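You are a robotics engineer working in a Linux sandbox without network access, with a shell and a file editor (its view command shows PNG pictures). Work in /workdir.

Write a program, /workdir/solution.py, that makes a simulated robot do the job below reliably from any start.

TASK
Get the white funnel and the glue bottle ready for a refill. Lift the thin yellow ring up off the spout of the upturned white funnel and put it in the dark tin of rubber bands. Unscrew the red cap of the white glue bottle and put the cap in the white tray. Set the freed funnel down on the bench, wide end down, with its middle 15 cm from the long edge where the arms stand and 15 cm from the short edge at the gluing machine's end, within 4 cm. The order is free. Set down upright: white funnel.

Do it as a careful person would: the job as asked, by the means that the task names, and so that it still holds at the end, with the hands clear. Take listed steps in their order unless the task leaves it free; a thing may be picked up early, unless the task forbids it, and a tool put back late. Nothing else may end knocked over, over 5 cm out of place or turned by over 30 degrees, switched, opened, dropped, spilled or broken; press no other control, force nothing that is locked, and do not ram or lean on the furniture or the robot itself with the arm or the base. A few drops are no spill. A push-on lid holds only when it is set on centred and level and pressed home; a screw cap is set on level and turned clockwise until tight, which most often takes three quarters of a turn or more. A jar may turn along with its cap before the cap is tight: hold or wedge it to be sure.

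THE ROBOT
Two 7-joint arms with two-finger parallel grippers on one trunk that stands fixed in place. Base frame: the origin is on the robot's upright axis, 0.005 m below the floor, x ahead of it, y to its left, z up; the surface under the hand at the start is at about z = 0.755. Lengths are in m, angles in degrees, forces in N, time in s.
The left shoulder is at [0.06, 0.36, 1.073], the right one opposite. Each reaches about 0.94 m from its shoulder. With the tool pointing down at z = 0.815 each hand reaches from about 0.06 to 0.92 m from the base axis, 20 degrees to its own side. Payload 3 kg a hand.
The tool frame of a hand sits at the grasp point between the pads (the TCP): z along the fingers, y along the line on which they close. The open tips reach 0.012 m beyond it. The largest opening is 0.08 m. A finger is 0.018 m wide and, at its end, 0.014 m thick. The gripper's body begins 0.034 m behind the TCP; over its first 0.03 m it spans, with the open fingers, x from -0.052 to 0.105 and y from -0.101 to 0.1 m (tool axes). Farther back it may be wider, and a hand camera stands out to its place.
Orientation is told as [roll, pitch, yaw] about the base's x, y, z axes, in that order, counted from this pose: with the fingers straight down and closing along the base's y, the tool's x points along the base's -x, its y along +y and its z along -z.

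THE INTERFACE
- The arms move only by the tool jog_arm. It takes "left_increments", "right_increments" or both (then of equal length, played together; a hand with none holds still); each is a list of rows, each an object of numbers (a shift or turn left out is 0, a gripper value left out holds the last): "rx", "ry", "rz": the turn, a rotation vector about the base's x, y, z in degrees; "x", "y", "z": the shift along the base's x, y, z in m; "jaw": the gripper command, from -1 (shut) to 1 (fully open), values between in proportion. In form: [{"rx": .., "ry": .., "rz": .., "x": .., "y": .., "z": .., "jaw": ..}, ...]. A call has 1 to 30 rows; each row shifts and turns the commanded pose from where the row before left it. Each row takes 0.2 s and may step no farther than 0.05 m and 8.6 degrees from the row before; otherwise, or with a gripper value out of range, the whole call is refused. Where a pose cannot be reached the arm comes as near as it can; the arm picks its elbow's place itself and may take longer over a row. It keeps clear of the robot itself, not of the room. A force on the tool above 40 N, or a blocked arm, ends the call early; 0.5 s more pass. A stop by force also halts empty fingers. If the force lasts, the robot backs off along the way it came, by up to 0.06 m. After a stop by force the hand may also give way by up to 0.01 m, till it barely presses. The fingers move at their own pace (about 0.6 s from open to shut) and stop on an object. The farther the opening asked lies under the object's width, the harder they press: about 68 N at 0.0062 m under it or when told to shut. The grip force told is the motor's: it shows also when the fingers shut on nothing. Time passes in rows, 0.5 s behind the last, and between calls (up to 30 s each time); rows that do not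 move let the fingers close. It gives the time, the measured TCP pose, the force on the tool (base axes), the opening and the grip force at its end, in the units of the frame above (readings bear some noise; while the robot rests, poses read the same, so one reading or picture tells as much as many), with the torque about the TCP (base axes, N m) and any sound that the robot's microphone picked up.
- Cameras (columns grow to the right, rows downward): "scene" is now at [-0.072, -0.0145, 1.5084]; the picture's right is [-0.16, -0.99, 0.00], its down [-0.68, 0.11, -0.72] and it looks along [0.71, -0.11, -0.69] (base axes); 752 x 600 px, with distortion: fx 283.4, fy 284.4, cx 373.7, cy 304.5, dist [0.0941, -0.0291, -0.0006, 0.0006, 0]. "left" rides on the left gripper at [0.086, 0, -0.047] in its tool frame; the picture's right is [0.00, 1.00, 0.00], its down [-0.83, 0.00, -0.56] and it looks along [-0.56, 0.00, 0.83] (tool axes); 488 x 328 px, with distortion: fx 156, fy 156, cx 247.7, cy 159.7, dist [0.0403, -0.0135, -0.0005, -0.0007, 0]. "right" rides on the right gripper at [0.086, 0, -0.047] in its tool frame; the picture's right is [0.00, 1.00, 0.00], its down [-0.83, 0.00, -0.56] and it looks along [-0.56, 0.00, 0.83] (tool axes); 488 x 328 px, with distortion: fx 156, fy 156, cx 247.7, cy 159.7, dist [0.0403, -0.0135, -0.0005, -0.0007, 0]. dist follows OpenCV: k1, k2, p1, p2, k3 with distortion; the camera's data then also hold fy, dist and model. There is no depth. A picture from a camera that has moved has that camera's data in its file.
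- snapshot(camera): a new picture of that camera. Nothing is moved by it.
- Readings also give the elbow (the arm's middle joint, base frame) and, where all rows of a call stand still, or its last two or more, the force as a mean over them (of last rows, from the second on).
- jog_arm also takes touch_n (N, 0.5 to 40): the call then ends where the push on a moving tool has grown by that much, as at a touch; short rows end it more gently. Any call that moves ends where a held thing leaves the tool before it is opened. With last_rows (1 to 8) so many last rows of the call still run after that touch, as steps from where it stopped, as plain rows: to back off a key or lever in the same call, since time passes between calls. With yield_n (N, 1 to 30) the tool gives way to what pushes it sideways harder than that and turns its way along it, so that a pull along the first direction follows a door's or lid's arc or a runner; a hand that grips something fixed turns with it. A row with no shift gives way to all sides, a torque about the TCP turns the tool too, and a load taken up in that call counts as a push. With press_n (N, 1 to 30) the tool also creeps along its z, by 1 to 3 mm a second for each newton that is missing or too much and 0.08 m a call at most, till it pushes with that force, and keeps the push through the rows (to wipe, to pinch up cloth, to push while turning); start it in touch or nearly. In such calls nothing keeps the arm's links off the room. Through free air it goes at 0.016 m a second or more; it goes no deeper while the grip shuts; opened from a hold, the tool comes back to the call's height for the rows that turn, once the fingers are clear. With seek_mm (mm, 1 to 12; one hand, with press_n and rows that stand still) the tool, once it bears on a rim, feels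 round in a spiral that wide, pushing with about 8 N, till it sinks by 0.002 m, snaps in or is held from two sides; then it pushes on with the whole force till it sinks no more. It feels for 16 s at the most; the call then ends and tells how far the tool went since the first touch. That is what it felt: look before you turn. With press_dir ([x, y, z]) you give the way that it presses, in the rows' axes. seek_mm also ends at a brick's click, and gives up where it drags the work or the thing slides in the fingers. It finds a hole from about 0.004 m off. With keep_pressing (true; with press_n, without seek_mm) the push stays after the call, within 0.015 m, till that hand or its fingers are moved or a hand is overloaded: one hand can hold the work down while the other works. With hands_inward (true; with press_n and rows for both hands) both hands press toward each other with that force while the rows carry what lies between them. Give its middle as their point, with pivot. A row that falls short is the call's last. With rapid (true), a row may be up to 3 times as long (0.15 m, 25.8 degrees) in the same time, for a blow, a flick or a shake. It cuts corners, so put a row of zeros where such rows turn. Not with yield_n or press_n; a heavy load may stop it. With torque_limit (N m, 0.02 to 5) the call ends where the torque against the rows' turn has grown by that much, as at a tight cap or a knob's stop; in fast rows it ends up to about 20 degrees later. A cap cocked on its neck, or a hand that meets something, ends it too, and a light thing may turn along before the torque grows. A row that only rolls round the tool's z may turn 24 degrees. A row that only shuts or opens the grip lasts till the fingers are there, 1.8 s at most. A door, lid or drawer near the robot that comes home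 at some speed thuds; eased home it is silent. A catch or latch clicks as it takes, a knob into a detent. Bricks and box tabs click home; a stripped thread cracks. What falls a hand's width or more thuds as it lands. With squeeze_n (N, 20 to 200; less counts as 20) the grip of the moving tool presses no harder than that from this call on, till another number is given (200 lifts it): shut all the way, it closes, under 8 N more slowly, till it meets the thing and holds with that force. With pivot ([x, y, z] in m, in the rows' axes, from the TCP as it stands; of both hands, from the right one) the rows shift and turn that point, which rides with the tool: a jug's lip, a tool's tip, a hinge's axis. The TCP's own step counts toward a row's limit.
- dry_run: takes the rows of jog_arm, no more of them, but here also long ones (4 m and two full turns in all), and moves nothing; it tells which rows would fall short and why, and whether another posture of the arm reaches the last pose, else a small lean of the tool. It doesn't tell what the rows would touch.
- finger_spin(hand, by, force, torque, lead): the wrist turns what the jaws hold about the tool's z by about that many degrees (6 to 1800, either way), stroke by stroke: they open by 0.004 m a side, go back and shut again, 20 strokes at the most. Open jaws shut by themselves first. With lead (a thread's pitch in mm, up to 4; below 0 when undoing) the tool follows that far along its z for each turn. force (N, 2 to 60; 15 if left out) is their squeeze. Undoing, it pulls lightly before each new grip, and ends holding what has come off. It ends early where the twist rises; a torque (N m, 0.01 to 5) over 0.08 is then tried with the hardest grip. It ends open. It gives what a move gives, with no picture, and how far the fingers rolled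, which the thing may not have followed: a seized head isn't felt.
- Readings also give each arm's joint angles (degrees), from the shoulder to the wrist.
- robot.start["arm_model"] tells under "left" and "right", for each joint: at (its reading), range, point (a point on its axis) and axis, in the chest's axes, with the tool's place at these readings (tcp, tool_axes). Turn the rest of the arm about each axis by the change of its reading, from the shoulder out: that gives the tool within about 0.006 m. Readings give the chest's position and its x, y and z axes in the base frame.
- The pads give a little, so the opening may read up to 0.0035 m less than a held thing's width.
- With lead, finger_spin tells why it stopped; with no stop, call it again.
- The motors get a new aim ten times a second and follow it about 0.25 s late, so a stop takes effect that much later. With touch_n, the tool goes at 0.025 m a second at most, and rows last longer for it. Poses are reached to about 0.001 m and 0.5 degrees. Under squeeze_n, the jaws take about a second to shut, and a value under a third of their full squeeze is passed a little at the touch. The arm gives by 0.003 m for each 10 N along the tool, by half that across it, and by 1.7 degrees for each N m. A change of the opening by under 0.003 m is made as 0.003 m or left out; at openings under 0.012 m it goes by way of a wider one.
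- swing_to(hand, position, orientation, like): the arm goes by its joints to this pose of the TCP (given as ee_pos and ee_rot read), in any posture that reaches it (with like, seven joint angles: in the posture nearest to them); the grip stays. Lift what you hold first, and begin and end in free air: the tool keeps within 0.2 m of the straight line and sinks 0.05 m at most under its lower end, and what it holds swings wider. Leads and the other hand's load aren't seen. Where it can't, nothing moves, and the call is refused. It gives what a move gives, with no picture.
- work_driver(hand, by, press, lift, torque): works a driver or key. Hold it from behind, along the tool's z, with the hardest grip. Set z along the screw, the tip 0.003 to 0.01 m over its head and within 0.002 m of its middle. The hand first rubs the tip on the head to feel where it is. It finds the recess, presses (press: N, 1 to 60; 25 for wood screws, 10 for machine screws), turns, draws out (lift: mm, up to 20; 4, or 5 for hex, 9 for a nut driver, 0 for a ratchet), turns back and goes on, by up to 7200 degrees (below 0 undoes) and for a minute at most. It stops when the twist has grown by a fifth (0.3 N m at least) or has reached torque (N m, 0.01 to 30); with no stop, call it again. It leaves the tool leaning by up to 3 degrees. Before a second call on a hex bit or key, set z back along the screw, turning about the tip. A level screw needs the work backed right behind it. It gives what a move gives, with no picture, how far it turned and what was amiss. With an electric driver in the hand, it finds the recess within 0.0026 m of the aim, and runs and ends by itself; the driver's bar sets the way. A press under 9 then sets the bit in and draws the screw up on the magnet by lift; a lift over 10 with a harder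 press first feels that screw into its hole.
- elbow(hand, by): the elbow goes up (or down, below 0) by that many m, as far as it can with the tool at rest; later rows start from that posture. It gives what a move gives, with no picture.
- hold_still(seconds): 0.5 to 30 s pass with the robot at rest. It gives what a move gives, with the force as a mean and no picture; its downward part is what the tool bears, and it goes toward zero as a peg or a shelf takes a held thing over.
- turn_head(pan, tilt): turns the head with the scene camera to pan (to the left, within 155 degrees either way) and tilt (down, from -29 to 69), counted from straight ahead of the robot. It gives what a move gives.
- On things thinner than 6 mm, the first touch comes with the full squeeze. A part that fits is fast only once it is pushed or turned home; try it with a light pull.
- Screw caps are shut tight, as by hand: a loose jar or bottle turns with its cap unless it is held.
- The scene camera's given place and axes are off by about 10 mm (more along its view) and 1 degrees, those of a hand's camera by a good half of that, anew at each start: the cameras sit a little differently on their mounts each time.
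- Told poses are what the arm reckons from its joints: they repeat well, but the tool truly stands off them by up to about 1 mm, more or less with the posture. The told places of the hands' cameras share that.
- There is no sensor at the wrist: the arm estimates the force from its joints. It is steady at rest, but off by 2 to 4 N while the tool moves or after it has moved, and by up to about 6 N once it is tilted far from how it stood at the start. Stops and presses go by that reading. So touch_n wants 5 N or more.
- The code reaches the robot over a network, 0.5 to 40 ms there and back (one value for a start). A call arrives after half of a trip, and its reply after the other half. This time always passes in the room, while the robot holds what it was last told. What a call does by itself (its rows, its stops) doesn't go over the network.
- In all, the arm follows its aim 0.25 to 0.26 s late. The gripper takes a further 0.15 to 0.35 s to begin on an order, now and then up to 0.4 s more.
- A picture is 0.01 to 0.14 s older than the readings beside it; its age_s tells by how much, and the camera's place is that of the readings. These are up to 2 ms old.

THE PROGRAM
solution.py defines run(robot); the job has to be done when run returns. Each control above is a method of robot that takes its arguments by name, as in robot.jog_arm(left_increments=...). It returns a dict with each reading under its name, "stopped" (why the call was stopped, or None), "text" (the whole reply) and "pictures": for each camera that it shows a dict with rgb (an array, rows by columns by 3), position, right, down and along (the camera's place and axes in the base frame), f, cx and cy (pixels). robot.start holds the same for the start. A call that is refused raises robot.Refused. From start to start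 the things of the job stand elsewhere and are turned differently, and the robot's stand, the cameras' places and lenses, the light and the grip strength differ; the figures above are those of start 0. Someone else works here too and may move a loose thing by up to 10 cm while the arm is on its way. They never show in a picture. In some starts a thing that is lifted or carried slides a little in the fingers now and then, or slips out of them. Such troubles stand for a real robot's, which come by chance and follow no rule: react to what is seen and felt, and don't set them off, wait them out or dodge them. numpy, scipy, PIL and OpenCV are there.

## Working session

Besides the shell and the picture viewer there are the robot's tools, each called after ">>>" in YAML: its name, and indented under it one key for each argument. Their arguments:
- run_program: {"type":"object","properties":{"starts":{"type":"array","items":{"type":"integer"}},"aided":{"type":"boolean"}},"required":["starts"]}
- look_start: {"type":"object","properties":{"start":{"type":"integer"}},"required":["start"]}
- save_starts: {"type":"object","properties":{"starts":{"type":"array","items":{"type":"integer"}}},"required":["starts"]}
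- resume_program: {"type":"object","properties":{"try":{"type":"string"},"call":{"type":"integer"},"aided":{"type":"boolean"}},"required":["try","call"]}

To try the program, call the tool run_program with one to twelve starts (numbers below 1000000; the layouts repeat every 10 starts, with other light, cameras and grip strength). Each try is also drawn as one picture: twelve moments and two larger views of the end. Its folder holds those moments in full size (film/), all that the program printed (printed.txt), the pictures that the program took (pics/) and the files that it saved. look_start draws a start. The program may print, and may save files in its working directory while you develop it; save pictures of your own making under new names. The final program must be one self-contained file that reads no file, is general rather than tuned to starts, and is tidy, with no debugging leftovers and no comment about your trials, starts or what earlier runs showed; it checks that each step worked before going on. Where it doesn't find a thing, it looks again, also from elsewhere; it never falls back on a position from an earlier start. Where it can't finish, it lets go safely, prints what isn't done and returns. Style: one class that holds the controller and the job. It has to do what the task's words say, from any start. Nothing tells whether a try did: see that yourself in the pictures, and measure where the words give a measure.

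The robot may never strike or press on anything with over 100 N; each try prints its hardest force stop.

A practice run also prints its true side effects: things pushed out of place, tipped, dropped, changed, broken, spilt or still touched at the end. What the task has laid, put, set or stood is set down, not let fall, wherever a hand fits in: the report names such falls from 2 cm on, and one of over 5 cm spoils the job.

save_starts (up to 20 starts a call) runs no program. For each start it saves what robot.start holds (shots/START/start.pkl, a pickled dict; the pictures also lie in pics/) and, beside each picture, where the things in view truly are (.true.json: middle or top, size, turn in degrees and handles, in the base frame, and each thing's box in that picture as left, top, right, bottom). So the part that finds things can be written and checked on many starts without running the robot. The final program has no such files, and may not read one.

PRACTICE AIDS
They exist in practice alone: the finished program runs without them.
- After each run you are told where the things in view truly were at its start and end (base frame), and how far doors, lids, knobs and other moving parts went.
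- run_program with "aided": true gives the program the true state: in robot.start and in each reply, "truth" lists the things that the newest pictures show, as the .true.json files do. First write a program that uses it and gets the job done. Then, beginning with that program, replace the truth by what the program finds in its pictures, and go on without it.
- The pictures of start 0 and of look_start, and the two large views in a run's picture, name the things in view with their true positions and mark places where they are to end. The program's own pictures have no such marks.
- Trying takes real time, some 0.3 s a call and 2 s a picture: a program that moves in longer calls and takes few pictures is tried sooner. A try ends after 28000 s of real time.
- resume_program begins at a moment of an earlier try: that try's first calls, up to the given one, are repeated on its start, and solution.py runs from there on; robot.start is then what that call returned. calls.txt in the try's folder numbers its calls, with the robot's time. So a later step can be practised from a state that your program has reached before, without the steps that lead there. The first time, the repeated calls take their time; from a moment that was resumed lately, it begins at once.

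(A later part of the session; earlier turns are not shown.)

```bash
            if not way:
                into = "bench"
                way = self.need(self.plan_delivery(grip, self.joints(hand), into), f"no way on with the {grip.name}")
            for at, turn in way.poses:
                if np.linalg.norm(at - self.pose(hand)[0]) > 0.003 or turn is not way.poses[0][1]:
                    self.move(hand, at, turn, 0.025)
            shift = self.find_below(hand, into) if into in BOXES else np.zeros(3)
            if shift is not None:
                break
        else:
            raise self.Setback(f"the {into} does not stay in one place")
        end = way.end + shift
        if grip.hover > 0.03:
            self.move(hand, end + 0.03 * UP, pace=0.02)
        self.need(self.feel(hand, end - 0.012 * UP, slack=0.036), f"the {grip.name} met something on its way down")
        self.places[grip.name].at = self.pose(hand)[0][:2]
        self.release(hand, 0.035 if grip.name == "funnel" else 0.014)
        self.move(hand, self.pose(hand)[0] + 0.04 * UP, pace=0.012)
        self.rise(hand, 0.2 if grip.name == "funnel" else 0.16)

    def find_below(self, hand, name):
        """Check the container under a loaded hand; gives its small shift, or None if a new way is needed."""
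        before = self.places[name]
        if self.spot([self.snapshot(hand)], name):
            shift, by = self.places[name].at - before.at, (self.places[name].yaw - before.yaw + 90) % 180 - 90
            return np.r_[shift, 0] if np.linalg.norm(shift) < 0.015 and abs(by) < 10 else None
        for height in (0.24, 0.32):
            at = self.pose(hand)[0]
            self.rise(hand, 0.24)
            self.move(hand, self.over(0.9 * at + 0.1 * self.arms[hand].points[0], height))
            if self.spot([self.snapshot(hand)], name, 0.25):
                return None
        raise self.Setback(f"the {name} was not found")

    # ------------------------------------------------------------------ the bottle

    def hold_bottle(self):
        """Take the bottle from the side, and stand it where the other hand reaches its cap."""
        for _ in range(4):
            hold = self.plan_side_hold()
            hand, turn = hold.hand, hold.poses[0][1]
            self.rise(hand, 0.34)
            self.go_to(hold)
            self.set_jaws(hand, 0.08)
            self.need(self.spot([self.snapshot(hand)], "bottle"), "the bottle is not before the hand")
            if np.linalg.norm(self.places["bottle"].at - hold.home) < 0.012:
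                break
        else:
            raise self.Setback("the bottle does not stay in one place")
        self.places["bottle"].at, self.side_hold = hold.home, hold
        before, tcp = hold.poses[1][0], hold.poses[2][0]
        for height in (0.235, 0.15, BOTTLE_GRIP_HEIGHT):
            self.move(hand, self.over(before, height), turn, 0.025)
            shift = self.confirm(hand, "bottle")
        aside = turn[:, 1] * (turn[:, 1] @ shift)
        self.move(hand, (before + tcp) / 2 + aside, turn, 0.015)
        aside = turn[:, 1] * (turn[:, 1] @ self.confirm(hand, "bottle"))
        self.need(self.feel(hand, tcp + aside, turn, 0.005), "the fingers met something by the bottle")
        self.take(hand, "bottle", 50)
        hold.taken_at = self.pose(hand)[0]
        self.shift_bottle(hold.shift)

    def shift_bottle(self, shift):
        """Stand the held bottle at a shift from where it was taken, carrying it just off the bench."""
        hold = self.side_hold
        at, end = self.pose(hold.hand)[0], hold.taken_at + shift
        if np.linalg.norm((end - at)[:2]) > 0.01:
            self.move(hold.hand, at + 0.008 * UP, pace=0.004)
            self.move(hold.hand, np.r_[end[:2], at[2] + 0.008], pace=0.012)
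            self.feel(hold.hand, np.r_[end[:2], at[2] - 0.002], slack=0.012)
        self.places["bottle"].at = hold.home + shift[:2]

    def leave_bottle(self):
        """Stand the bottle back in its place, open the hand, and draw it back and up."""
        hold = self.side_hold
        if self.held[hold.hand]:
            self.shift_bottle(np.zeros(3))
        self.release(hold.hand, 0.08)
        at, turn = self.pose(hold.hand)
        back = np.clip(0.089 - (self.places["bottle"].at - at[:2]) @ turn[:2, 2], 0, 0.089)
        self.move_hands({hold.hand: (at - back * turn[:, 2], None)}, 0.015)
        self.rise(hold.hand, 0.34)
        self.side_hold = None

    def unscrew(self):
        """Unscrew the cap of the held bottle and lift it off; gives the grip on it."""
        hand, bottle = OTHER[self.side_hold.hand], self.places["bottle"]
        grip = self.plan_cap_grip(hand, bottle.at, self.partner(hand))
        self.need(np.isfinite(grip.total), "no way to the cap")
        self.go_to(grip)
        self.set_jaws(hand, 0.052)
        turn = grip.poses[0][1]
        for clear in (0.03, 0.0):
            bottle.at = bottle.at + self.confirm(hand, "bottle")[:2]
            tcp = self.over(bottle.at, CAP_HEIGHT + clear) - turn @ grip.offset
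            self.need(self.feel(hand, tcp, turn), "the fingers met something by the cap")
        self.places["cap"] = SimpleNamespace(at=bottle.at)
        for force in (45, 60, 60):
            self.call("finger_spin", hand=hand, by=-720, force=force, torque=2.5, lead=-4)
            if "come off" in self.state["text"]:
                break
        else:
            raise self.Setback("the cap does not come off")
        self.take(hand, "cap", 30)
        self.need(self.feel(hand, self.pose(hand)[0] + 0.018 * UP), "the cap still hangs on the bottle")
        self.move(hand, self.over(self.pose(hand)[0], CAP_HEIGHT + 0.06), pace=0.02)
        return grip

    # ------------------------------------------------------------------ the job

    def goal(self):
        return self.corner + GOAL_FROM_EDGES * self.bench_axes.sum(0)

    def ring_is_in_tin(self):
        self.find("ring", beside="tin")
        return self.lies_in(self.places["ring"].at, "tin")

    def put_ring_in_tin(self):
        self.deliver(self.pick("ring", self.places["ring"].height, "tin"), "tin")

    def funnel_is_in_place(self):
        self.find("funnel")
        return np.linalg.norm(self.places["funnel"].at - self.goal()) < (0.028 if self.funnel_set else 0.0)

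    def put_funnel_in_place(self):
        self.deliver(self.pick("funnel", SPOUT_GRIP_HEIGHT, "goal"), "goal")
        self.funnel_set = True

    def cap_is_in_tray(self):
        if "cap" not in self.places:
            self.find("bottle")
            return False
        if self.find("cap", "bottle", beside="tray") == "bottle":
            del self.places["cap"]
            return False
        return self.lies_in(self.places["cap"].at, "tray")

    def put_cap_in_tray(self):
        if "cap" in self.places:
            self.deliver(self.pick("cap", self.places["cap"].height - 0.003, "tray"), "tray")
        else:
            self.hold_bottle()
            self.deliver(self.unscrew(), "tray")
            self.let_go()

    def let_go(self):
        """Set down whatever is held, and get the hands clear of the things."""
        for hand in sorted(HANDS, key=lambda hand: bool(self.side_hold and self.side_hold.hand == hand)):
            if self.side_hold and self.side_hold.hand == hand:
                self.park(OTHER[hand])
                with contextlib.suppress(self.Setback):
                    self.leave_bottle()
                if self.side_hold:
                    self.held[hand] = None
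                    self.leave_bottle()
                continue
            name = self.held[hand]
            if name:
                self.places[name].at = self.pose(hand)[0][:2]
                self.move_hands({hand: (self.over(self.pose(hand)[0], 0.012), None)}, 0.005, touch_n=6)
            if name or self.state[f"{hand}_grasp_force"] > 3:
                self.release(hand, 0.02)
            self.rise(hand)

    def work(self):
        """Do each part until a look shows it done, then look at them all again; gives what isn't done."""
        parts = {"the ring is not in the tin": (self.ring_is_in_tin, self.put_ring_in_tin),
                 "the funnel is not in its place": (self.funnel_is_in_place, self.put_funnel_in_place),
                 "the cap is not in the tray": (self.cap_is_in_tray, self.put_cap_in_tray)}
        self.undone, tries, unchecked = set(parts), dict.fromkeys(parts, 0), list(parts)
        self.survey()
        while unchecked:
            part = unchecked[0]
            is_done, do = parts[part]
            try:
                if is_done():
                    self.undone.discard(part)
                    unchecked.remove(part)
                    continue
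                self.undone.add(part)
                if tries[part] < MOST_TRIES:
                    unchecked += [other for other in parts if other not in unchecked and tries[other] <= MOST_TRIES]
                    do()
            except (self.Setback, self.robot.Refused) as setback:
                print(f"Setback: {setback}")
                self.undone.add(part)
                self.let_go()
            tries[part] += 1
            if tries[part] > MOST_TRIES:
                unchecked.remove(part)

    def run(self):
        try:
            self.work()
        except (self.Setback, self.robot.Refused) as setback:
            print(f"Stopped: {setback}")
        with contextlib.suppress(self.robot.Refused):
            self.let_go()
            for hand in HANDS:
                self.park(hand)
        print("Not done: " + "; ".join(sorted(self.undone)) if self.undone else "Done.")


def run(robot):
    RefillJob(robot).run()
E
sed -i 's/^import itertools/import contextlib\nimport itertools/; s/^GOAL_FROM_EDGES = 0.15/GOAL_FROM_EDGES = 0.15\nMOST_TRIES = 6/' p0_head.py
sed -i 's/^        self.busy_hand = self.side_hold = None/&\n        self.funnel_set, self.undone = False, set()/' p1_vision.py
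cat > wrap.py <<'E'


def run(robot):
    import pickle,time,traceback
    LOG=open('log.txt','w'); T={}; views=[]; hist=[]
    N={'ring':'yellow pull ring','funnel':'white funnel','bottle':'glue bottle','tray':'white work tray','tin':'rubber band tin','cap':'red bottle cap'}
    def log(*a): print(*a,file=LOG,flush=True)
    def mm(v): return np.round(np.asarray(v,float)*1e3,1).tolist()
    def note(x):
        for o in x.get('truth') or []:
            p=T.get(o['name'])
            if o['name'] in N.values() and p and (np.linalg.norm(np.subtract(p['centre'],o['centre']))>.004 or abs(p['tilt']-o['tilt'])>4): log('      TRUTH',o['name'],o['centre'],o['yaw'],o['tilt'])
            T[o['name']]=o
    def true(n):
        o=T.get(N[n])
        if not o: return np.full(2,np.nan)
        return np.array(o['centre'][:2])-(0.01*RefillJob.way(o['yaw'])[:2] if n=='funnel' else 0)
    class R:
        start=robot.start; Refused=robot.Refused; n=0
        def __getattr__(s,k):
            def f(**a):
                try: x=getattr(robot,k)(**a)
                except robot.Refused as e: log('  REFUSED',k,a.get('hand'),e); raise
                R.n+=1; note(x)
                if k not in('snapshot','hold_still'):
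                    for h in HANDS:
                        if a.get('hand')==h or h+'_increments' in a:
                            log(' #%d %.0fs'%(R.n,x['time_s']),k[:5],h[0],x[h+'_ee_pos'],'F',x[h+'_wrist_force'],'g',x[h+'_finger_gap'],x[h+'_grasp_force'],'q',np.round(x[h+'_joint angles']).astype(int).tolist(),('like %s'%np.round(a['like']).astype(int).tolist()) if 'like' in a else '',x.get('fingers rolled',''),('STOP '+x['stopped'][:110]) if x['stopped'] else '')
                return x
            return f
    note(robot.start)
    class J(RefillJob):
        def make_view(s,h,p):
            v=super().make_view(h,p); views.append(dict(hand=h,n=R.n,tool=v.tool,gap=v.gap,at=v.told_at,T={k:T.get(n) for k,n in N.items()})); return v
        def match(s,V,n,m,half,*a,**k):
            r=super().match(V,n,m,half,*a,**k); b=s.dbg
            if hasattr(b,'at'): log('   match v%d'%(len(views)-1),n,'%.2f'%b.score,'h %.3f'%b.height,'ok' if r else 'NO',b.at.round(3).tolist(),b.yaw,'err',mm(b.at-true(n)))
            return r
        def fit(s,V,n,p,*a,**k):
            r=super().fit(V,n,p,*a,**k); log('   fit v%d'%(len(views)-1),n,'%.2f'%r[1],r[0].round(4).tolist(),'err',mm(r[0][:2]-true(n))); return r
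        def map_clutter(s,V):
            super().map_clutter(V); log('BENCH z %.4f'%s.bench_z,'true',T.get('bench back strip',{}).get('top'),'goal',s.goal().round(4).tolist())
    def traced(name):
        f=getattr(RefillJob,name)
        def g(s,*a,**k):
            t=time.time(); depth[0]+=name.startswith('plan')
            if not name.startswith('plan'): log('>',name,[x for x in a if isinstance(x,(str,int,float))])
            try: r=f(s,*a,**k)
            except RefillJob.Setback as e: log('SETBACK in',name,e); raise
            finally: depth[0]-=name.startswith('plan')
            if name.startswith('plan') and not depth[0]: log('>',name,'%.1fs'%(time.time()-t),r and {k:(np.round(v,2).tolist() if not isinstance(v,str) else v) for k,v in vars(r).items() if k in('hand','price','total','shift','end')})
            return r
        setattr(J,name,g)
    depth=[0]
    for n in 'plan_grip plan_delivery plan_side_hold plan_cap_grip pick deliver hold_bottle unscrew leave_bottle let_go find'.split(): traced(n)
    j=J(R())
    #HOOK
    try: j.run()
    except Exception: log(traceback.format_exc()); print('CRASH')
    pickle.dump(dict(views=views,T=T,**{k:getattr(j,k) for k in('mounts','wood','corner','bench_axes','bench_z','places','clutter','arms')}),open('state.pkl','wb'))
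E
cat > build.sh <<'E'
#!/bin/bash
cd /workdir/dev
if [ "$1" = final ]; then cat p[0-9]_*.py | grep -v '# DEV$' > ../solution.py
else cat p[0-9]_*.py > ../solution.py; if [ -n "$1" ]; then sed "/#HOOK/r $1" wrap.py; else cat wrap.py; fi >> ../solution.py; fi
python3 -m py_compile ../solution.py
E
chmod +x build.sh; ./build.sh
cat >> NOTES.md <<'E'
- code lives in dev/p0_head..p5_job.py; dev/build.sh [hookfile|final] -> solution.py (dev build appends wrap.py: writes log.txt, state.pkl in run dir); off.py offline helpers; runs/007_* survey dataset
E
```

```text
(no output)
```

>>> run_program:
  starts: [10]
  aided: true

```text
start 10: the program ran to its end; ended at 249 s after 161 calls; force stops 0; side effects: none; picture: runs/008_start10/film.png
truly, at the start (base frame, m): yellow pull ring middle [0.468, 0.224, 0.827], turned -90.0 degrees; rubber band tin middle [0.85, 0.166, 0.772], turned 110.0 degrees; glue bottle middle [0.543, -0.083, 0.837], turned 44.0 degrees; white work tray middle [0.767, -0.033, 0.768], turned 95.0 degrees; white funnel middle [0.468, 0.214, 0.816], turned -90.0 degrees; bench back strip top [0.602, -0.355, 0.753], turned 95.0 degrees; red bottle cap middle [0.543, -0.083, 0.917], turned 44.0 degrees; batch card middle [0.772, -0.219, 0.762], turned 104.0 degrees; glued block of batch cards middle [0.768, -0.224, 0.758], turned 97.0 degrees; rubber stamp middle [0.777, -0.349, 0.794], turned 95.0 degrees; glue pot lid middle [0.923, -0.042, 0.837], turned 95.0 degrees; tally sheet middle [0.905, -0.193, 0.767], its own corners [[0.997, -0.255, 0.767], [0.994, -0.127, 0.768], [0.814, -0.131, 0.768], [0.817, -0.259, 0.767]], 100% lying open
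truly, at the end (base frame, m): yellow pull ring middle [0.832, 0.21, 0.789], turned -160.0 degrees; rubber band tin middle [0.85, 0.166, 0.772], turned 110.0 degrees; glue bottle middle [0.543, -0.083, 0.837], turned 44.0 degrees; white work tray middle [0.769, -0.034, 0.768], turned 95.0 degrees; white funnel middle [0.57, 0.185, 0.816], turned -90.0 degrees; bench back strip top [0.602, -0.355, 0.753], turned 95.0 degrees
truly, parts that move: roller head turns from 0 (shut) to 9 (open) degrees: -0 at the start, -0 to -0 on the way, -0 at the end
Setback: the ring is not in the left hand
Done.
```

```bash
cd /workdir; d=$(ls -d runs/* | tail -1); grep -v '^ #' $d/log.txt | cut -c1-150 | head -120; grep STOP $d/log.txt | cut -c1-200
```

```text
   match v9 funnel 0.77 h 0.003 ok [0.471, 0.225] 0.0 err [3.0, 1.0]
   fit v9 funnel 0.89 [0.4696, 0.2233, 0.755] err [1.6, -0.7]
   match v9 bottle 0.93 h 0.165 ok [0.543, -0.084] 0.0 err [-0.0, -1.0]
   fit v9 bottle 0.92 [0.5437, -0.0844, 0.755] err [0.7, -1.4]
   match v9 tray 0.85 h 0.026 ok [0.768, -0.033] 96.0 err [1.0, 0.0]
   match v9 tin 0.86 h 0.030 ok [0.858, 0.165] 111.0 err [8.0, -1.0]
   fit v9 funnel 0.88 [0.4696, 0.2236, 0.7543] err [1.6, -0.4]
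   fit v9 bottle 1.00 [0.5438, -0.0837, 0.7533] err [0.8, -0.7]
BENCH z 0.7538 true [0.602, -0.355, 0.753] goal [0.5713, 0.195]
> find ['ring']
   match v10 tin 0.03 h 0.030 NO [0.699, 0.318] 141.0 err [-151.0, 152.0]
   match v10 funnel 0.77 h 0.003 ok [0.47, 0.223] 0.0 err [1.6, -0.7]
   fit v10 funnel 0.93 [0.4687, 0.2237, 0.7538] err [0.7, -0.3]
   match v10 ring 0.23 h 0.073 ok [0.469, 0.224] 0.0 err [0.7, -0.3]
> pick ['ring', 0.0735, 'tin']
> plan_grip 0.3s {'hand': 'left', 'price': 0.1, 'total': 1.54}
   match v11 funnel 0.78 h 0.003 ok [0.469, 0.224] 0.0 err [0.7, -0.3]
   fit v11 funnel 0.93 [0.4688, 0.2233, 0.7538] err [0.8, -0.7]
   match v11 ring 0.23 h 0.073 ok [0.469, 0.223] 0.0 err [0.8, -0.7]
   match v12 funnel 0.75 h 0.003 ok [0.469, 0.223] 0.0 err [0.8, -0.7]
   fit v12 funnel 0.93 [0.4688, 0.2236, 0.7538] err [0.8, -0.4]
   match v12 ring 0.29 h 0.073 ok [0.469, 0.224] 0.0 err [0.8, -0.4]
   fit v13 funnel 0.78 [0.4672, 0.2238, 0.7538] err [-0.8, -0.2]
      TRUTH yellow pull ring [0.468, 0.224, 0.923] -90.0 0
> deliver ['tin']
> plan_delivery 0.2s {'price': 0.62, 'end': [0.84, 0.22, 0.79], 'total': 1.44}
      TRUTH yellow pull ring [0.653, 0.209, 0.922] -34.0 0
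      TRUTH yellow pull ring [0.705, 0.189, 0.756] -168.0 180
SETBACK in deliver the ring is not in the left hand
> let_go []
> find ['ring']
   match v14 tin 0.88 h 0.030 ok [0.855, 0.165] 111.0 err [5.0, -1.0]
   match v14 funnel 0.78 h 0.003 ok [0.469, 0.227] 0.0 err [0.8, 2.6]
   fit v14 funnel 0.97 [0.4704, 0.2246, 0.7538] err [2.4, 0.6]
   match v14 ring 0.00 h 0.073 NO [0.465, 0.226] 123.0 err [-239.6, 36.6]
   match v14 ring 0.22 h 0.004 ok [0.707, 0.19] 102.0 err [2.1, 0.6]
   match v14 ring 0.14 h 0.032 ok [0.932, 0.089] 105.0 err [227.0, -100.0]
> pick ['ring', 0.004, 'tin']
> plan_grip 0.3s {'hand': 'left', 'price': 0.2, 'total': 2.72}
   match v15 funnel 0.78 h 0.003 ok [0.467, 0.225] 0.0 err [-0.6, 0.6]
   fit v15 funnel 0.97 [0.4701, 0.2242, 0.7538] err [2.1, 0.2]
   match v15 ring 0.00 h 0.073 NO [0.465, 0.219] 147.0 err [-239.9, 30.2]
   match v15 ring 0.23 h 0.004 ok [0.706, 0.189] 102.0 err [1.1, -0.4]
   match v15 ring 0.14 h 0.032 ok [0.918, 0.144] 108.0 err [213.0, -45.0]
   match v16 funnel 0.59 h 0.003 ok [0.47, 0.227] 0.0 err [2.1, 3.2]
   fit v16 funnel 0.81 [0.4658, 0.2256, 0.7538] err [-2.2, 1.6]
   match v16 ring 0.34 h 0.004 ok [0.706, 0.188] 102.0 err [1.1, -1.4]
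   match v16 ring 0.14 h 0.032 ok [0.716, 0.161] 114.0 err [11.0, -28.0]
      TRUTH yellow pull ring [0.705, 0.189, 0.826] -168.0 180
> deliver ['tin']
> plan_delivery 0.1s {'price': 0.85, 'end': [0.84, 0.21, 0.8], 'total': 1.4}
      TRUTH yellow pull ring [0.705, 0.19, 0.889] -168.0 180
      TRUTH yellow pull ring [0.772, 0.198, 0.889] -164.0 174
      TRUTH yellow pull ring [0.838, 0.204, 0.889] -160.0 168
   match v17 tin 0.86 h 0.030 ok [0.849, 0.171] 111.0 err [-1.0, 5.0]
      TRUTH yellow pull ring [0.833, 0.211, 0.819] -160.0 168
      TRUTH yellow pull ring [0.833, 0.21, 0.79] -160.0 179
      TRUTH yellow pull ring [0.832, 0.21, 0.789] -160.0 161
> find ['ring']
   match v18 tin 0.89 h 0.030 ok [0.849, 0.174] 111.0 err [-1.0, 8.0]
   match v18 funnel 0.66 h 0.003 ok [0.469, 0.226] 0.0 err [0.8, 1.6]
   fit v18 funnel 0.86 [0.4703, 0.2251, 0.7538] err [2.3, 1.1]
   match v18 ring 0.02 h 0.073 NO [0.473, 0.23] 144.0 err [-358.7, 20.1]
   match v18 ring 0.30 h 0.004 ok [0.829, 0.222] 108.0 err [-2.6, 11.8]
   match v18 ring 0.33 h 0.032 ok [0.834, 0.211] 108.0 err [2.0, 1.0]
> find ['funnel']
   match v19 funnel 0.92 h 0.003 ok [0.47, 0.225] 0.0 err [2.3, 1.1]
   fit v19 funnel 0.93 [0.4686, 0.2238, 0.7538] err [0.6, -0.2]
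> pick ['funnel', 0.103, 'goal']
> plan_grip 0.1s {'hand': 'left', 'price': 0.17, 'total': 0.17}
   match v20 funnel 0.89 h 0.003 ok [0.472, 0.224] 0.0 err [3.6, -0.2]
   fit v20 funnel 0.96 [0.4691, 0.2242, 0.7538] err [1.1, 0.2]
   match v21 funnel 0.88 h 0.003 ok [0.472, 0.224] 0.0 err [4.1, 0.2]
   fit v21 funnel 0.96 [0.469, 0.2239, 0.7538] err [1.0, -0.1]
   fit v22 funnel 0.67 [0.469, 0.2235, 0.7538] err [1.0, -0.5]
      TRUTH white funnel [0.468, 0.214, 0.831] -90.0 0
> deliver ['goal']
> plan_delivery 0.0s {'price': 0.0, 'end': [0.57, 0.19, 0.86], 'total': 0.0}
      TRUTH white funnel [0.519, 0.2, 0.831] -90.0 1
      TRUTH white funnel [0.57, 0.185, 0.831] -90.0 0
      TRUTH white funnel [0.57, 0.185, 0.816] -90.0 0
> find ['funnel']
   match v23 funnel 0.87 h 0.003 ok [0.574, 0.195] 0.0 err [4.5, 0.3]
   fit v23 funnel 0.95 [0.5716, 0.1955, 0.7538] err [1.6, 0.5]
> find ['bottle']
   match v24 bottle 1.00 h 0.165 ok [0.544, -0.084] 0.0 err [0.7, -1.4]
   fit v24 bottle 1.00 [0.5433, -0.0837, 0.7538] err [0.3, -0.7]
> hold_bottle []
> plan_side_hold 0.2s {'hand': 'right', 'shift': [0.0, 0.0, 0.0], 'price': 0.08, 'total': 0.45}
   match v25 bottle 0.99 h 0.165 ok [0.543, -0.084] 0.0 err [0.3, -0.7]
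   fit v25 bottle 1.00 [0.5432, -0.0829, 0.7538] err [0.2, 0.1]
   fit v26 bottle 1.00 [0.5432, -0.0832, 0.7538] err [0.2, -0.2]
   fit v27 bottle 1.00 [0.5437, -0.0848, 0.7538] err [0.7, -1.8]
   fit v28 bottle 0.72 [0.5438, -0.0845, 0.7538] err [0.8, -1.5]
   fit v29 bottle 0.73 [0.5439, -0.085, 0.7538] err [0.9, -2.0]
> unscrew []
> plan_cap_grip 0.0s {'hand': 'left', 'total': 0.0}
   fit v30 bottle 1.00 [0.5439, -0.0832, 0.7538] err [0.9, 0.8]
   fit v31 bottle 1.00 [0.5438, -0.0833, 0.7538] err [0.8, 0.7]
      TRUTH red bottle cap [0.543, -0.084, 0.925] 11.0 1
      TRUTH red bottle cap [0.543, -0.084, 0.943] 11.0 1
      TRUTH red bottle cap [0.543, -0.084, 0.971] 11.0 1
> deliver ['tray']
> plan_delivery 0.5s {'price': 0.35, 'end': [0.76, 0.0, 0.77], 'total': 1.93}
      TRUTH red bottle cap [0.653, -0.041, 0.971] 11.0 1
      TRUTH red bottle cap [0.764, 0.002, 0.864] 12.0 1
   match v32 tray 0.87 h 0.026 ok [0.771, -0.03] 96.0 err [4.0, 3.0]
      TRUTH red bottle cap [0.766, 0.005, 0.794] 12.0 1
      TRUTH red bottle cap [0.767, 0.005, 0.765] 12.0 0
> let_go []
> leave_bottle []
> find ['cap', 'bottle']
   match v33 tray 0.75 h 0.026 ok [0.771, -0.033] 96.0 err [2.0, 1.0]
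   match v33 cap 0.99 h 0.012 ok [0.768, 0.005] 0.0 err [0.5, -0.2]
   match v33 cap 0.01 h 0.040 NO [0.972, 0.036] 0.0 err [205.0, 31.0]
> find ['ring']
   match v34 tin 0.86 h 0.030 ok [0.855, 0.162] 111.0 err [5.0, -4.0]
   match v34 funnel 0.72 h 0.003 ok [0.584, 0.189] 0.0 err [13.6, -5.5]
   fit v34 funnel 0.91 [0.5716, 0.1967, 0.7538] err [1.6, 1.7]
   match v34 ring -0.49 h 0.073 NO [0.577, 0.192] 159.0 err [-255.4, -18.3]
 #45 60s jog_a l [0.7611, 0.2186, 0.9179] F [-3.0, 0.6, -1.3] g 0.0129 0.0 q [8, 40, -5, 86, 44, 62, 67]   STOP stopped in row 5 (left hand): the held thing left the tool; the commanded pose is now th
 #67 98s jog_a l [0.8334, 0.2118, 0.8017] F [-3.1, -2.4, -0.1] g 0.0277 20.4 q [27, 67, -31, 61, 46, 57, 100]   STOP stopped in row 9 (left hand): the force on the tool changed by as much as was asked
 #93 132s jog_a l [0.5715, 0.1953, 0.8567] F [0.0, -0.5, 0.3] g 0.0165 24.7 q [14, 18, 4, 130, -3, 32, -10]   STOP stopped in row 6 (left hand): the force on the tool changed by as much as was asked; 
 #132 201s finge l [0.5436, -0.0841, 0.9305] F [-1.8, -1.8, -0.9] g 0.0343 38.8 q [50, 27, -8, 102, 5, 50, 102]  -330.0 STOP it has come off its thread and is still held
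 #142 215s jog_a l [0.7675, 0.0048, 0.7714] F [-2.6, 1.2, -1.2] g 0.0343 27.9 q [30, 73, -8, 45, 9, 62, 87]   STOP stopped in row 10 (left hand): the force on the tool changed by as much as was asked;
```

```bash
cd /workdir/dev; cat build.sh; cat p0_head.py p1_vision.py
```

```text
#!/bin/bash
cd /workdir/dev
if [ "$1" = final ]; then cat p[0-9]_*.py | grep -v '# DEV$' > ../solution.py
else cat p[0-9]_*.py > ../solution.py; if [ -n "$1" ]; then sed "/#HOOK/r $1" wrap.py; else cat wrap.py; fi >> ../solution.py; fi
python3 -m py_compile ../solution.py
"""Get the funnel and the glue bottle ready for a refill.

The hand cameras calibrate themselves on the bench and find its corner and the things on it.
The ring goes from the funnel into the tin, the funnel to its place by the corner, and the cap,
unscrewed by one hand while the other holds the bottle, into the tray.
Lengths are in m and angles in degrees; heights of things are counted from the bench top.
"""
import contextlib
import itertools
from types import SimpleNamespace

import cv2
import numpy as np
from scipy.optimize import least_squares
from scipy.spatial import cKDTree
from scipy.spatial.transform import Rotation

HANDS = ("left", "right")
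SIDE = {"left": 1, "right": -1}
OTHER = {"left": "right", "right": "left"}
UP = np.array([0.0, 0.0, 1.0])
FINGERS_DOWN = np.diag([-1.0, 1.0, -1.0])

ROUGH_BENCH_Z = 0.755
GOAL_FROM_EDGES = 0.15
MOST_TRIES = 6

# Round things as stacks of (height, radius), the containers as (length, width, height).
SHAPES = {
    "funnel": (((0.004, 0.058), (0.0064, 0.058), (0.073, 0.0092)), ((0.073, 0.0085), (0.1257, 0.0064))),
    "bottle": (((0.155, 0.0178), (0.1713, 0.0178)), ((0.150, 0.0172), (0.152, 0.0172))),
    "cap": (((0.001, 0.0178), (0.016, 0.0178)),),
}
BOXES = {"tray": (0.170, 0.100, 0.030), "tin": (0.267, 0.130, 0.038)}
BULK = {"funnel": ((0.012, 0.078), (0.045, 0.052), (0.08, 0.035), (0.127, 0.01)),
        "bottle": ((0.135, 0.033), (0.172, 0.02))}
RING_HALF_AXES = (0.031, 0.012)
RING_HEIGHT, SPOUT_GRIP_HEIGHT, BOTTLE_GRIP_HEIGHT, CAP_HEIGHT = 0.0735, 0.103, 0.07, 0.163

# The least and the greatest opening of fingers that hold a thing.
GRIP_GAPS = {"ring": (0.018, 0.04), "funnel": (0.008, 0.024), "bottle": (0.054, 0.07), "cap": (0.011, 0.042)}

# Balls (x, y, z, radius in the tool frame) that fill a hand and its wrist.
HAND_BALLS = np.array(
    [(0, 0, -0.135, 0.046), (0, 0, -0.17, 0.048), (0, 0, -0.21, 0.05), (0, 0, -0.25, 0.046),
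     (0, 0.065, -0.125, 0.025), (0, -0.065, -0.125, 0.025), (0.09, 0, -0.062, 0.02),
     (0.055, 0, -0.08, 0.012), (-0.032, 0, -0.06, 0.022)]
    + [(0, y, z, 0.026) for y in (-0.078, -0.04, 0, 0.04, 0.078) for z in (-0.06, -0.085)])
CAMERA_AT, CAMERA_ALONG = np.array([0.086, 0, -0.047]), np.array([-0.56, 0, 0.83])

# Where both hands look from at first: x, y to the hand's own side, height, turn and lean.
SURVEY = ((0.50, 0.20, 0.305, 0, 25), (0.56, 0.20, 0.275, 55, 5), (0.66, 0.17, 0.315, 0, 45),
          (0.56, 0.16, 0.275, -55, 10), (0.60, 0.20, 0.275, 0, -5))

# How things look from above: shade, height of the outline, its half length, half width and
# corner radius, and the least score of a true match.
LOOKS = {
    "funnel": ("white", 0.003, 0.0575, 0.0575, 0.0575, 0.58),
    "tray": ("white", 0.026, 0.085, 0.05, 0.012, 0.5),
    "tin": ("green", 0.03, 0.1335, 0.065, 0.015, 0.5),
    "bottle": ("red", 0.165, 0.019, 0.019, 0.019, 0.5),
    "cap": ("red", 0.012, 0.019, 0.019, 0.019, 0.35),
    "ring": ("yellow", 0.004, *RING_HALF_AXES, None, 0.1),
}


class RefillJob:
    """The controller of the two arms and their cameras, and the job that they do."""

    class Setback(Exception):
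        """A step did not work out; it is begun again with a fresh look."""

    def __init__(self, robot):
        self.robot, self.state = robot, robot.start
        self.arms = {hand: self.read_arm(robot.start, hand) for hand in HANDS}
        self.bench_z = ROUGH_BENCH_Z
        self.corner = self.bench_axes = self.clutter = None
        self.mounts, self.wood, self.places = {}, {}, {}
        self.held = dict.fromkeys(HANDS)
        self.busy_hand = self.side_hold = None
        self.funnel_set, self.undone = False, set()

    # ------------------------------------------------------------------ geometry

    @staticmethod
    def way(heading):
        """The level unit vector of a heading."""
        return np.array([np.cos(np.radians(heading)), np.sin(np.radians(heading)), 0.0])

    @staticmethod
    def heading(vector):
        return float(np.degrees(np.arctan2(vector[1], vector[0])))

    @staticmethod
    def aim(heading, lean=0.0):
        """The tool's axes with its camera toward a heading, the fingers leaning that way from down."""
        return Rotation.from_euler("yz", [lean, heading + 180], degrees=True).as_matrix() @ FINGERS_DOWN

    def over(self, place, height):
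        """The point at a height over a place on the bench."""
        return np.array([place[0], place[1], self.bench_z + height])

    # ------------------------------------------------------------------ cameras

    def make_view(self, hand, picture):
        """A picture of a hand's camera, with all that is needed to measure in it."""
        lens = np.array([[picture["f"], 0, picture["cx"]],
                         [0, picture.get("fy", picture["f"]), picture["cy"]], [0, 0, 1]])
        view = SimpleNamespace(
            hand=hand, rgb=np.asarray(picture["rgb"], np.uint8), lens=lens,
            dist=np.array(picture.get("dist", np.zeros(5)), float),
            told_at=np.array(picture["position"], float),
            told_axes=np.array([picture[axis] for axis in ("right", "down", "along")], float),
            tool=self.pose(hand), gap=self.gap(hand), shades=None)
        self.mount_view(view)
        return view

    def mount_view(self, view):
        """Correct the camera's place by its mount, and mask what the hand itself hides."""
        mount = self.mounts.get(view.hand, np.zeros(6))
        view.at = view.told_at + mount[:3] @ view.told_axes
        view.axes = Rotation.from_rotvec(mount[3:]).as_matrix().T @ view.told_axes
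        rows, columns = view.rgb.shape[:2]
        pixels = np.dstack(np.meshgrid(np.arange(1.5, columns, 4), np.arange(1.5, rows, 4)))
        tcp, turn = view.tool
        rays = self.rays(view, pixels) @ view.axes @ turn + 1e-9
        eye, half = (view.at - tcp) @ turn, view.gap / 2
        parts = [((-0.01, 0, -0.06), (0.03, 0.105, 0.025))]
        for side in (-1, 1):
            parts += [((0, side * (half + 0.006), 0), (0.009, 0.006, 0.012)),
                      ((0, side * (half + 0.009), -0.016), (0.01, 0.009, 0.005)),
                      ((0, side * (half + 0.012), -0.03), (0.011, 0.012, 0.01))]
        margin = 0.002 if view.hand in self.mounts else 0.008
        free = np.ones(pixels.shape[:2], bool)
        for middle, size in parts:
            ends = [(np.add(middle, sign * np.add(size, margin)) - eye) / rays for sign in (-1, 1)]
            free &= np.minimum(*ends).max(-1) > np.maximum(*ends).min(-1)
        view.free = cv2.resize(free.astype(np.float32), (columns, rows))

    @staticmethod
    def rays(view, pixels):
        """Unit rays through pixels, in the camera's axes."""
        flat = cv2.undistortPointsIter(np.reshape(pixels, (-1, 1, 2)).astype(float), view.lens,
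                                       view.dist, None, None, (cv2.TERM_CRITERIA_COUNT, 12, 0))
        rays = np.c_[flat[:, 0], np.ones(len(flat))].reshape(np.shape(pixels)[:-1] + (3,))
        return rays / np.linalg.norm(rays, axis=-1, keepdims=True)

    @staticmethod
    def project(view, points):
        """Pixels of points; those outside the lens's field land far off the picture."""
        seen = (np.asarray(points) - view.at) @ view.axes.T
        depth = np.maximum(seen[..., 2], 1e-4)
        x, y = seen[..., 0] / depth, seen[..., 1] / depth
        r2 = x * x + y * y
        k1, k2, p1, p2, k3 = view.dist
        gain = 1 + r2 * (k1 + r2 * (k2 + r2 * k3))
        bent = np.stack([x * gain + 2 * p1 * x * y + p2 * (r2 + 2 * x * x),
                         y * gain + p1 * (r2 + 2 * y * y) + 2 * p2 * x * y], -1)
        pixels = bent * view.lens.diagonal()[:2] + view.lens[:2, 2]
        return np.where((r2 < 2.8)[..., None], pixels, -999).astype(np.float32)

    @staticmethod
    def sample(image, pixels):
        """An image's values at pixels (rows by columns by 2), zero outside it."""
        return cv2.remap(image, np.asarray(pixels, np.float32), None, cv2.INTER_LINEAR)

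    @staticmethod
    def grid(middle, half, cell):
        """A level square of points round a point: x grows with the column, y with the row."""
        steps = np.arange(-round(half / cell), round(half / cell) + 1) * cell
        x, y = np.meshgrid(steps, steps)
        return np.dstack([x, y, np.zeros_like(x)]) + middle

    def landmarks(self, view):
        """Rays to distinct spots, and their descriptors, taken from the view laid flat."""
        plane = self.grid(self.over(view.at + 0.2 * view.axes[2], 0), 0.45, 0.0018)
        pixels = self.project(view, plane)
        grey = np.log(view.rgb.astype(np.float32).mean(-1) + 15)
        grey = np.clip(128 + 170 * (grey - cv2.GaussianBlur(grey, (0, 0), 12)), 0, 255)
        usable = cv2.erode((self.sample(view.free, pixels) > 0.99).astype(np.uint8), np.ones((11, 11)))
        spots, looks = cv2.SIFT_create(900, contrastThreshold=0.02).detectAndCompute(
            self.sample(grey, pixels).astype(np.uint8), usable)
        cells = np.array([spot.pt + (0.25,) for spot in spots]).reshape(-1, 3) - 0.25
        rays = (plane[0, 0] + 0.0018 * cells - view.at) @ view.axes.T
        return rays / np.linalg.norm(rays, axis=1, keepdims=True), looks

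    def calibrate(self, views):
        """Find how the cameras sit on their mounts: rays to the same spot have to meet."""
        marks = [self.landmarks(view) for view in views]
        matches = []
        for (i, (rays_i, looks_i)), (j, (rays_j, looks_j)) in itertools.combinations(enumerate(marks), 2):
            if min(len(rays_i), len(rays_j)) > 2:
                matches += [((i, j), (rays_i[best.queryIdx], rays_j[best.trainIdx]))
                            for best, second in cv2.BFMatcher().knnMatch(looks_i, looks_j, k=2)
                            if best.distance < 0.7 * second.distance]
        if len(matches) < 100:
            return False
        owner, rays = (np.array(column) for column in zip(*matches))
        camera = np.array([HANDS.index(view.hand) for view in views])
        told_at = np.array([view.told_at for view in views])
        told_axes = np.array([view.told_axes for view in views])
        usual = np.array([0.006] * 3 + [0.012] * 3)

        def meet(scaled):
            mounts = (scaled.reshape(2, 6) * usual)[camera]
            eyes = (told_at + np.einsum("vi,vij->vj", mounts[:, :3], told_axes))[owner]
            axes = Rotation.from_rotvec(-mounts[:, 3:]).as_matrix() @ told_axes
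            a, b = np.einsum("mki,mkij->kmj", rays, axes[owner])
            base, normal = eyes[:, 1] - eyes[:, 0], np.cross(a, b)
            sine = np.linalg.norm(normal, axis=1) + 1e-9
            far_a, far_b = ((np.cross(base, ray) * normal).sum(1) / sine ** 2 for ray in (b, a))
            height = eyes[:, 0, 2] + far_a * a[:, 2]
            sound = (sine > 0.08) & (height > -0.2) & (height < self.bench_z + 0.2)
            return (base * normal).sum(1) / sine, np.hypot(far_a, far_b), sound

        scaled = np.zeros(12)
        for gate in (0.06, 0.015, 0.007):
            miss, distance, sound = meet(scaled)
            keep = sound & (np.abs(miss) < gate * distance)

            def errors(trial):
                ratio = meet(trial)[0][keep] / distance[keep] / (gate / 3)
                return np.r_[np.sign(ratio) * np.sqrt(np.log1p(ratio ** 2)), trial]

            scaled = least_squares(errors, scaled, max_nfev=20).x
        self.dbg = (len(keep), keep.sum(), np.bincount(camera[owner[keep]].sum(1)), np.std(meet(scaled)[0][keep] / distance[keep]))  # DEV
        if np.bincount(camera[owner[keep]].ravel(), minlength=2).min() < 80:
            return False
        self.mounts = dict(zip(HANDS, scaled.reshape(2, 6) * usual))
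        for view in views:
            self.mount_view(view)
        return True
```

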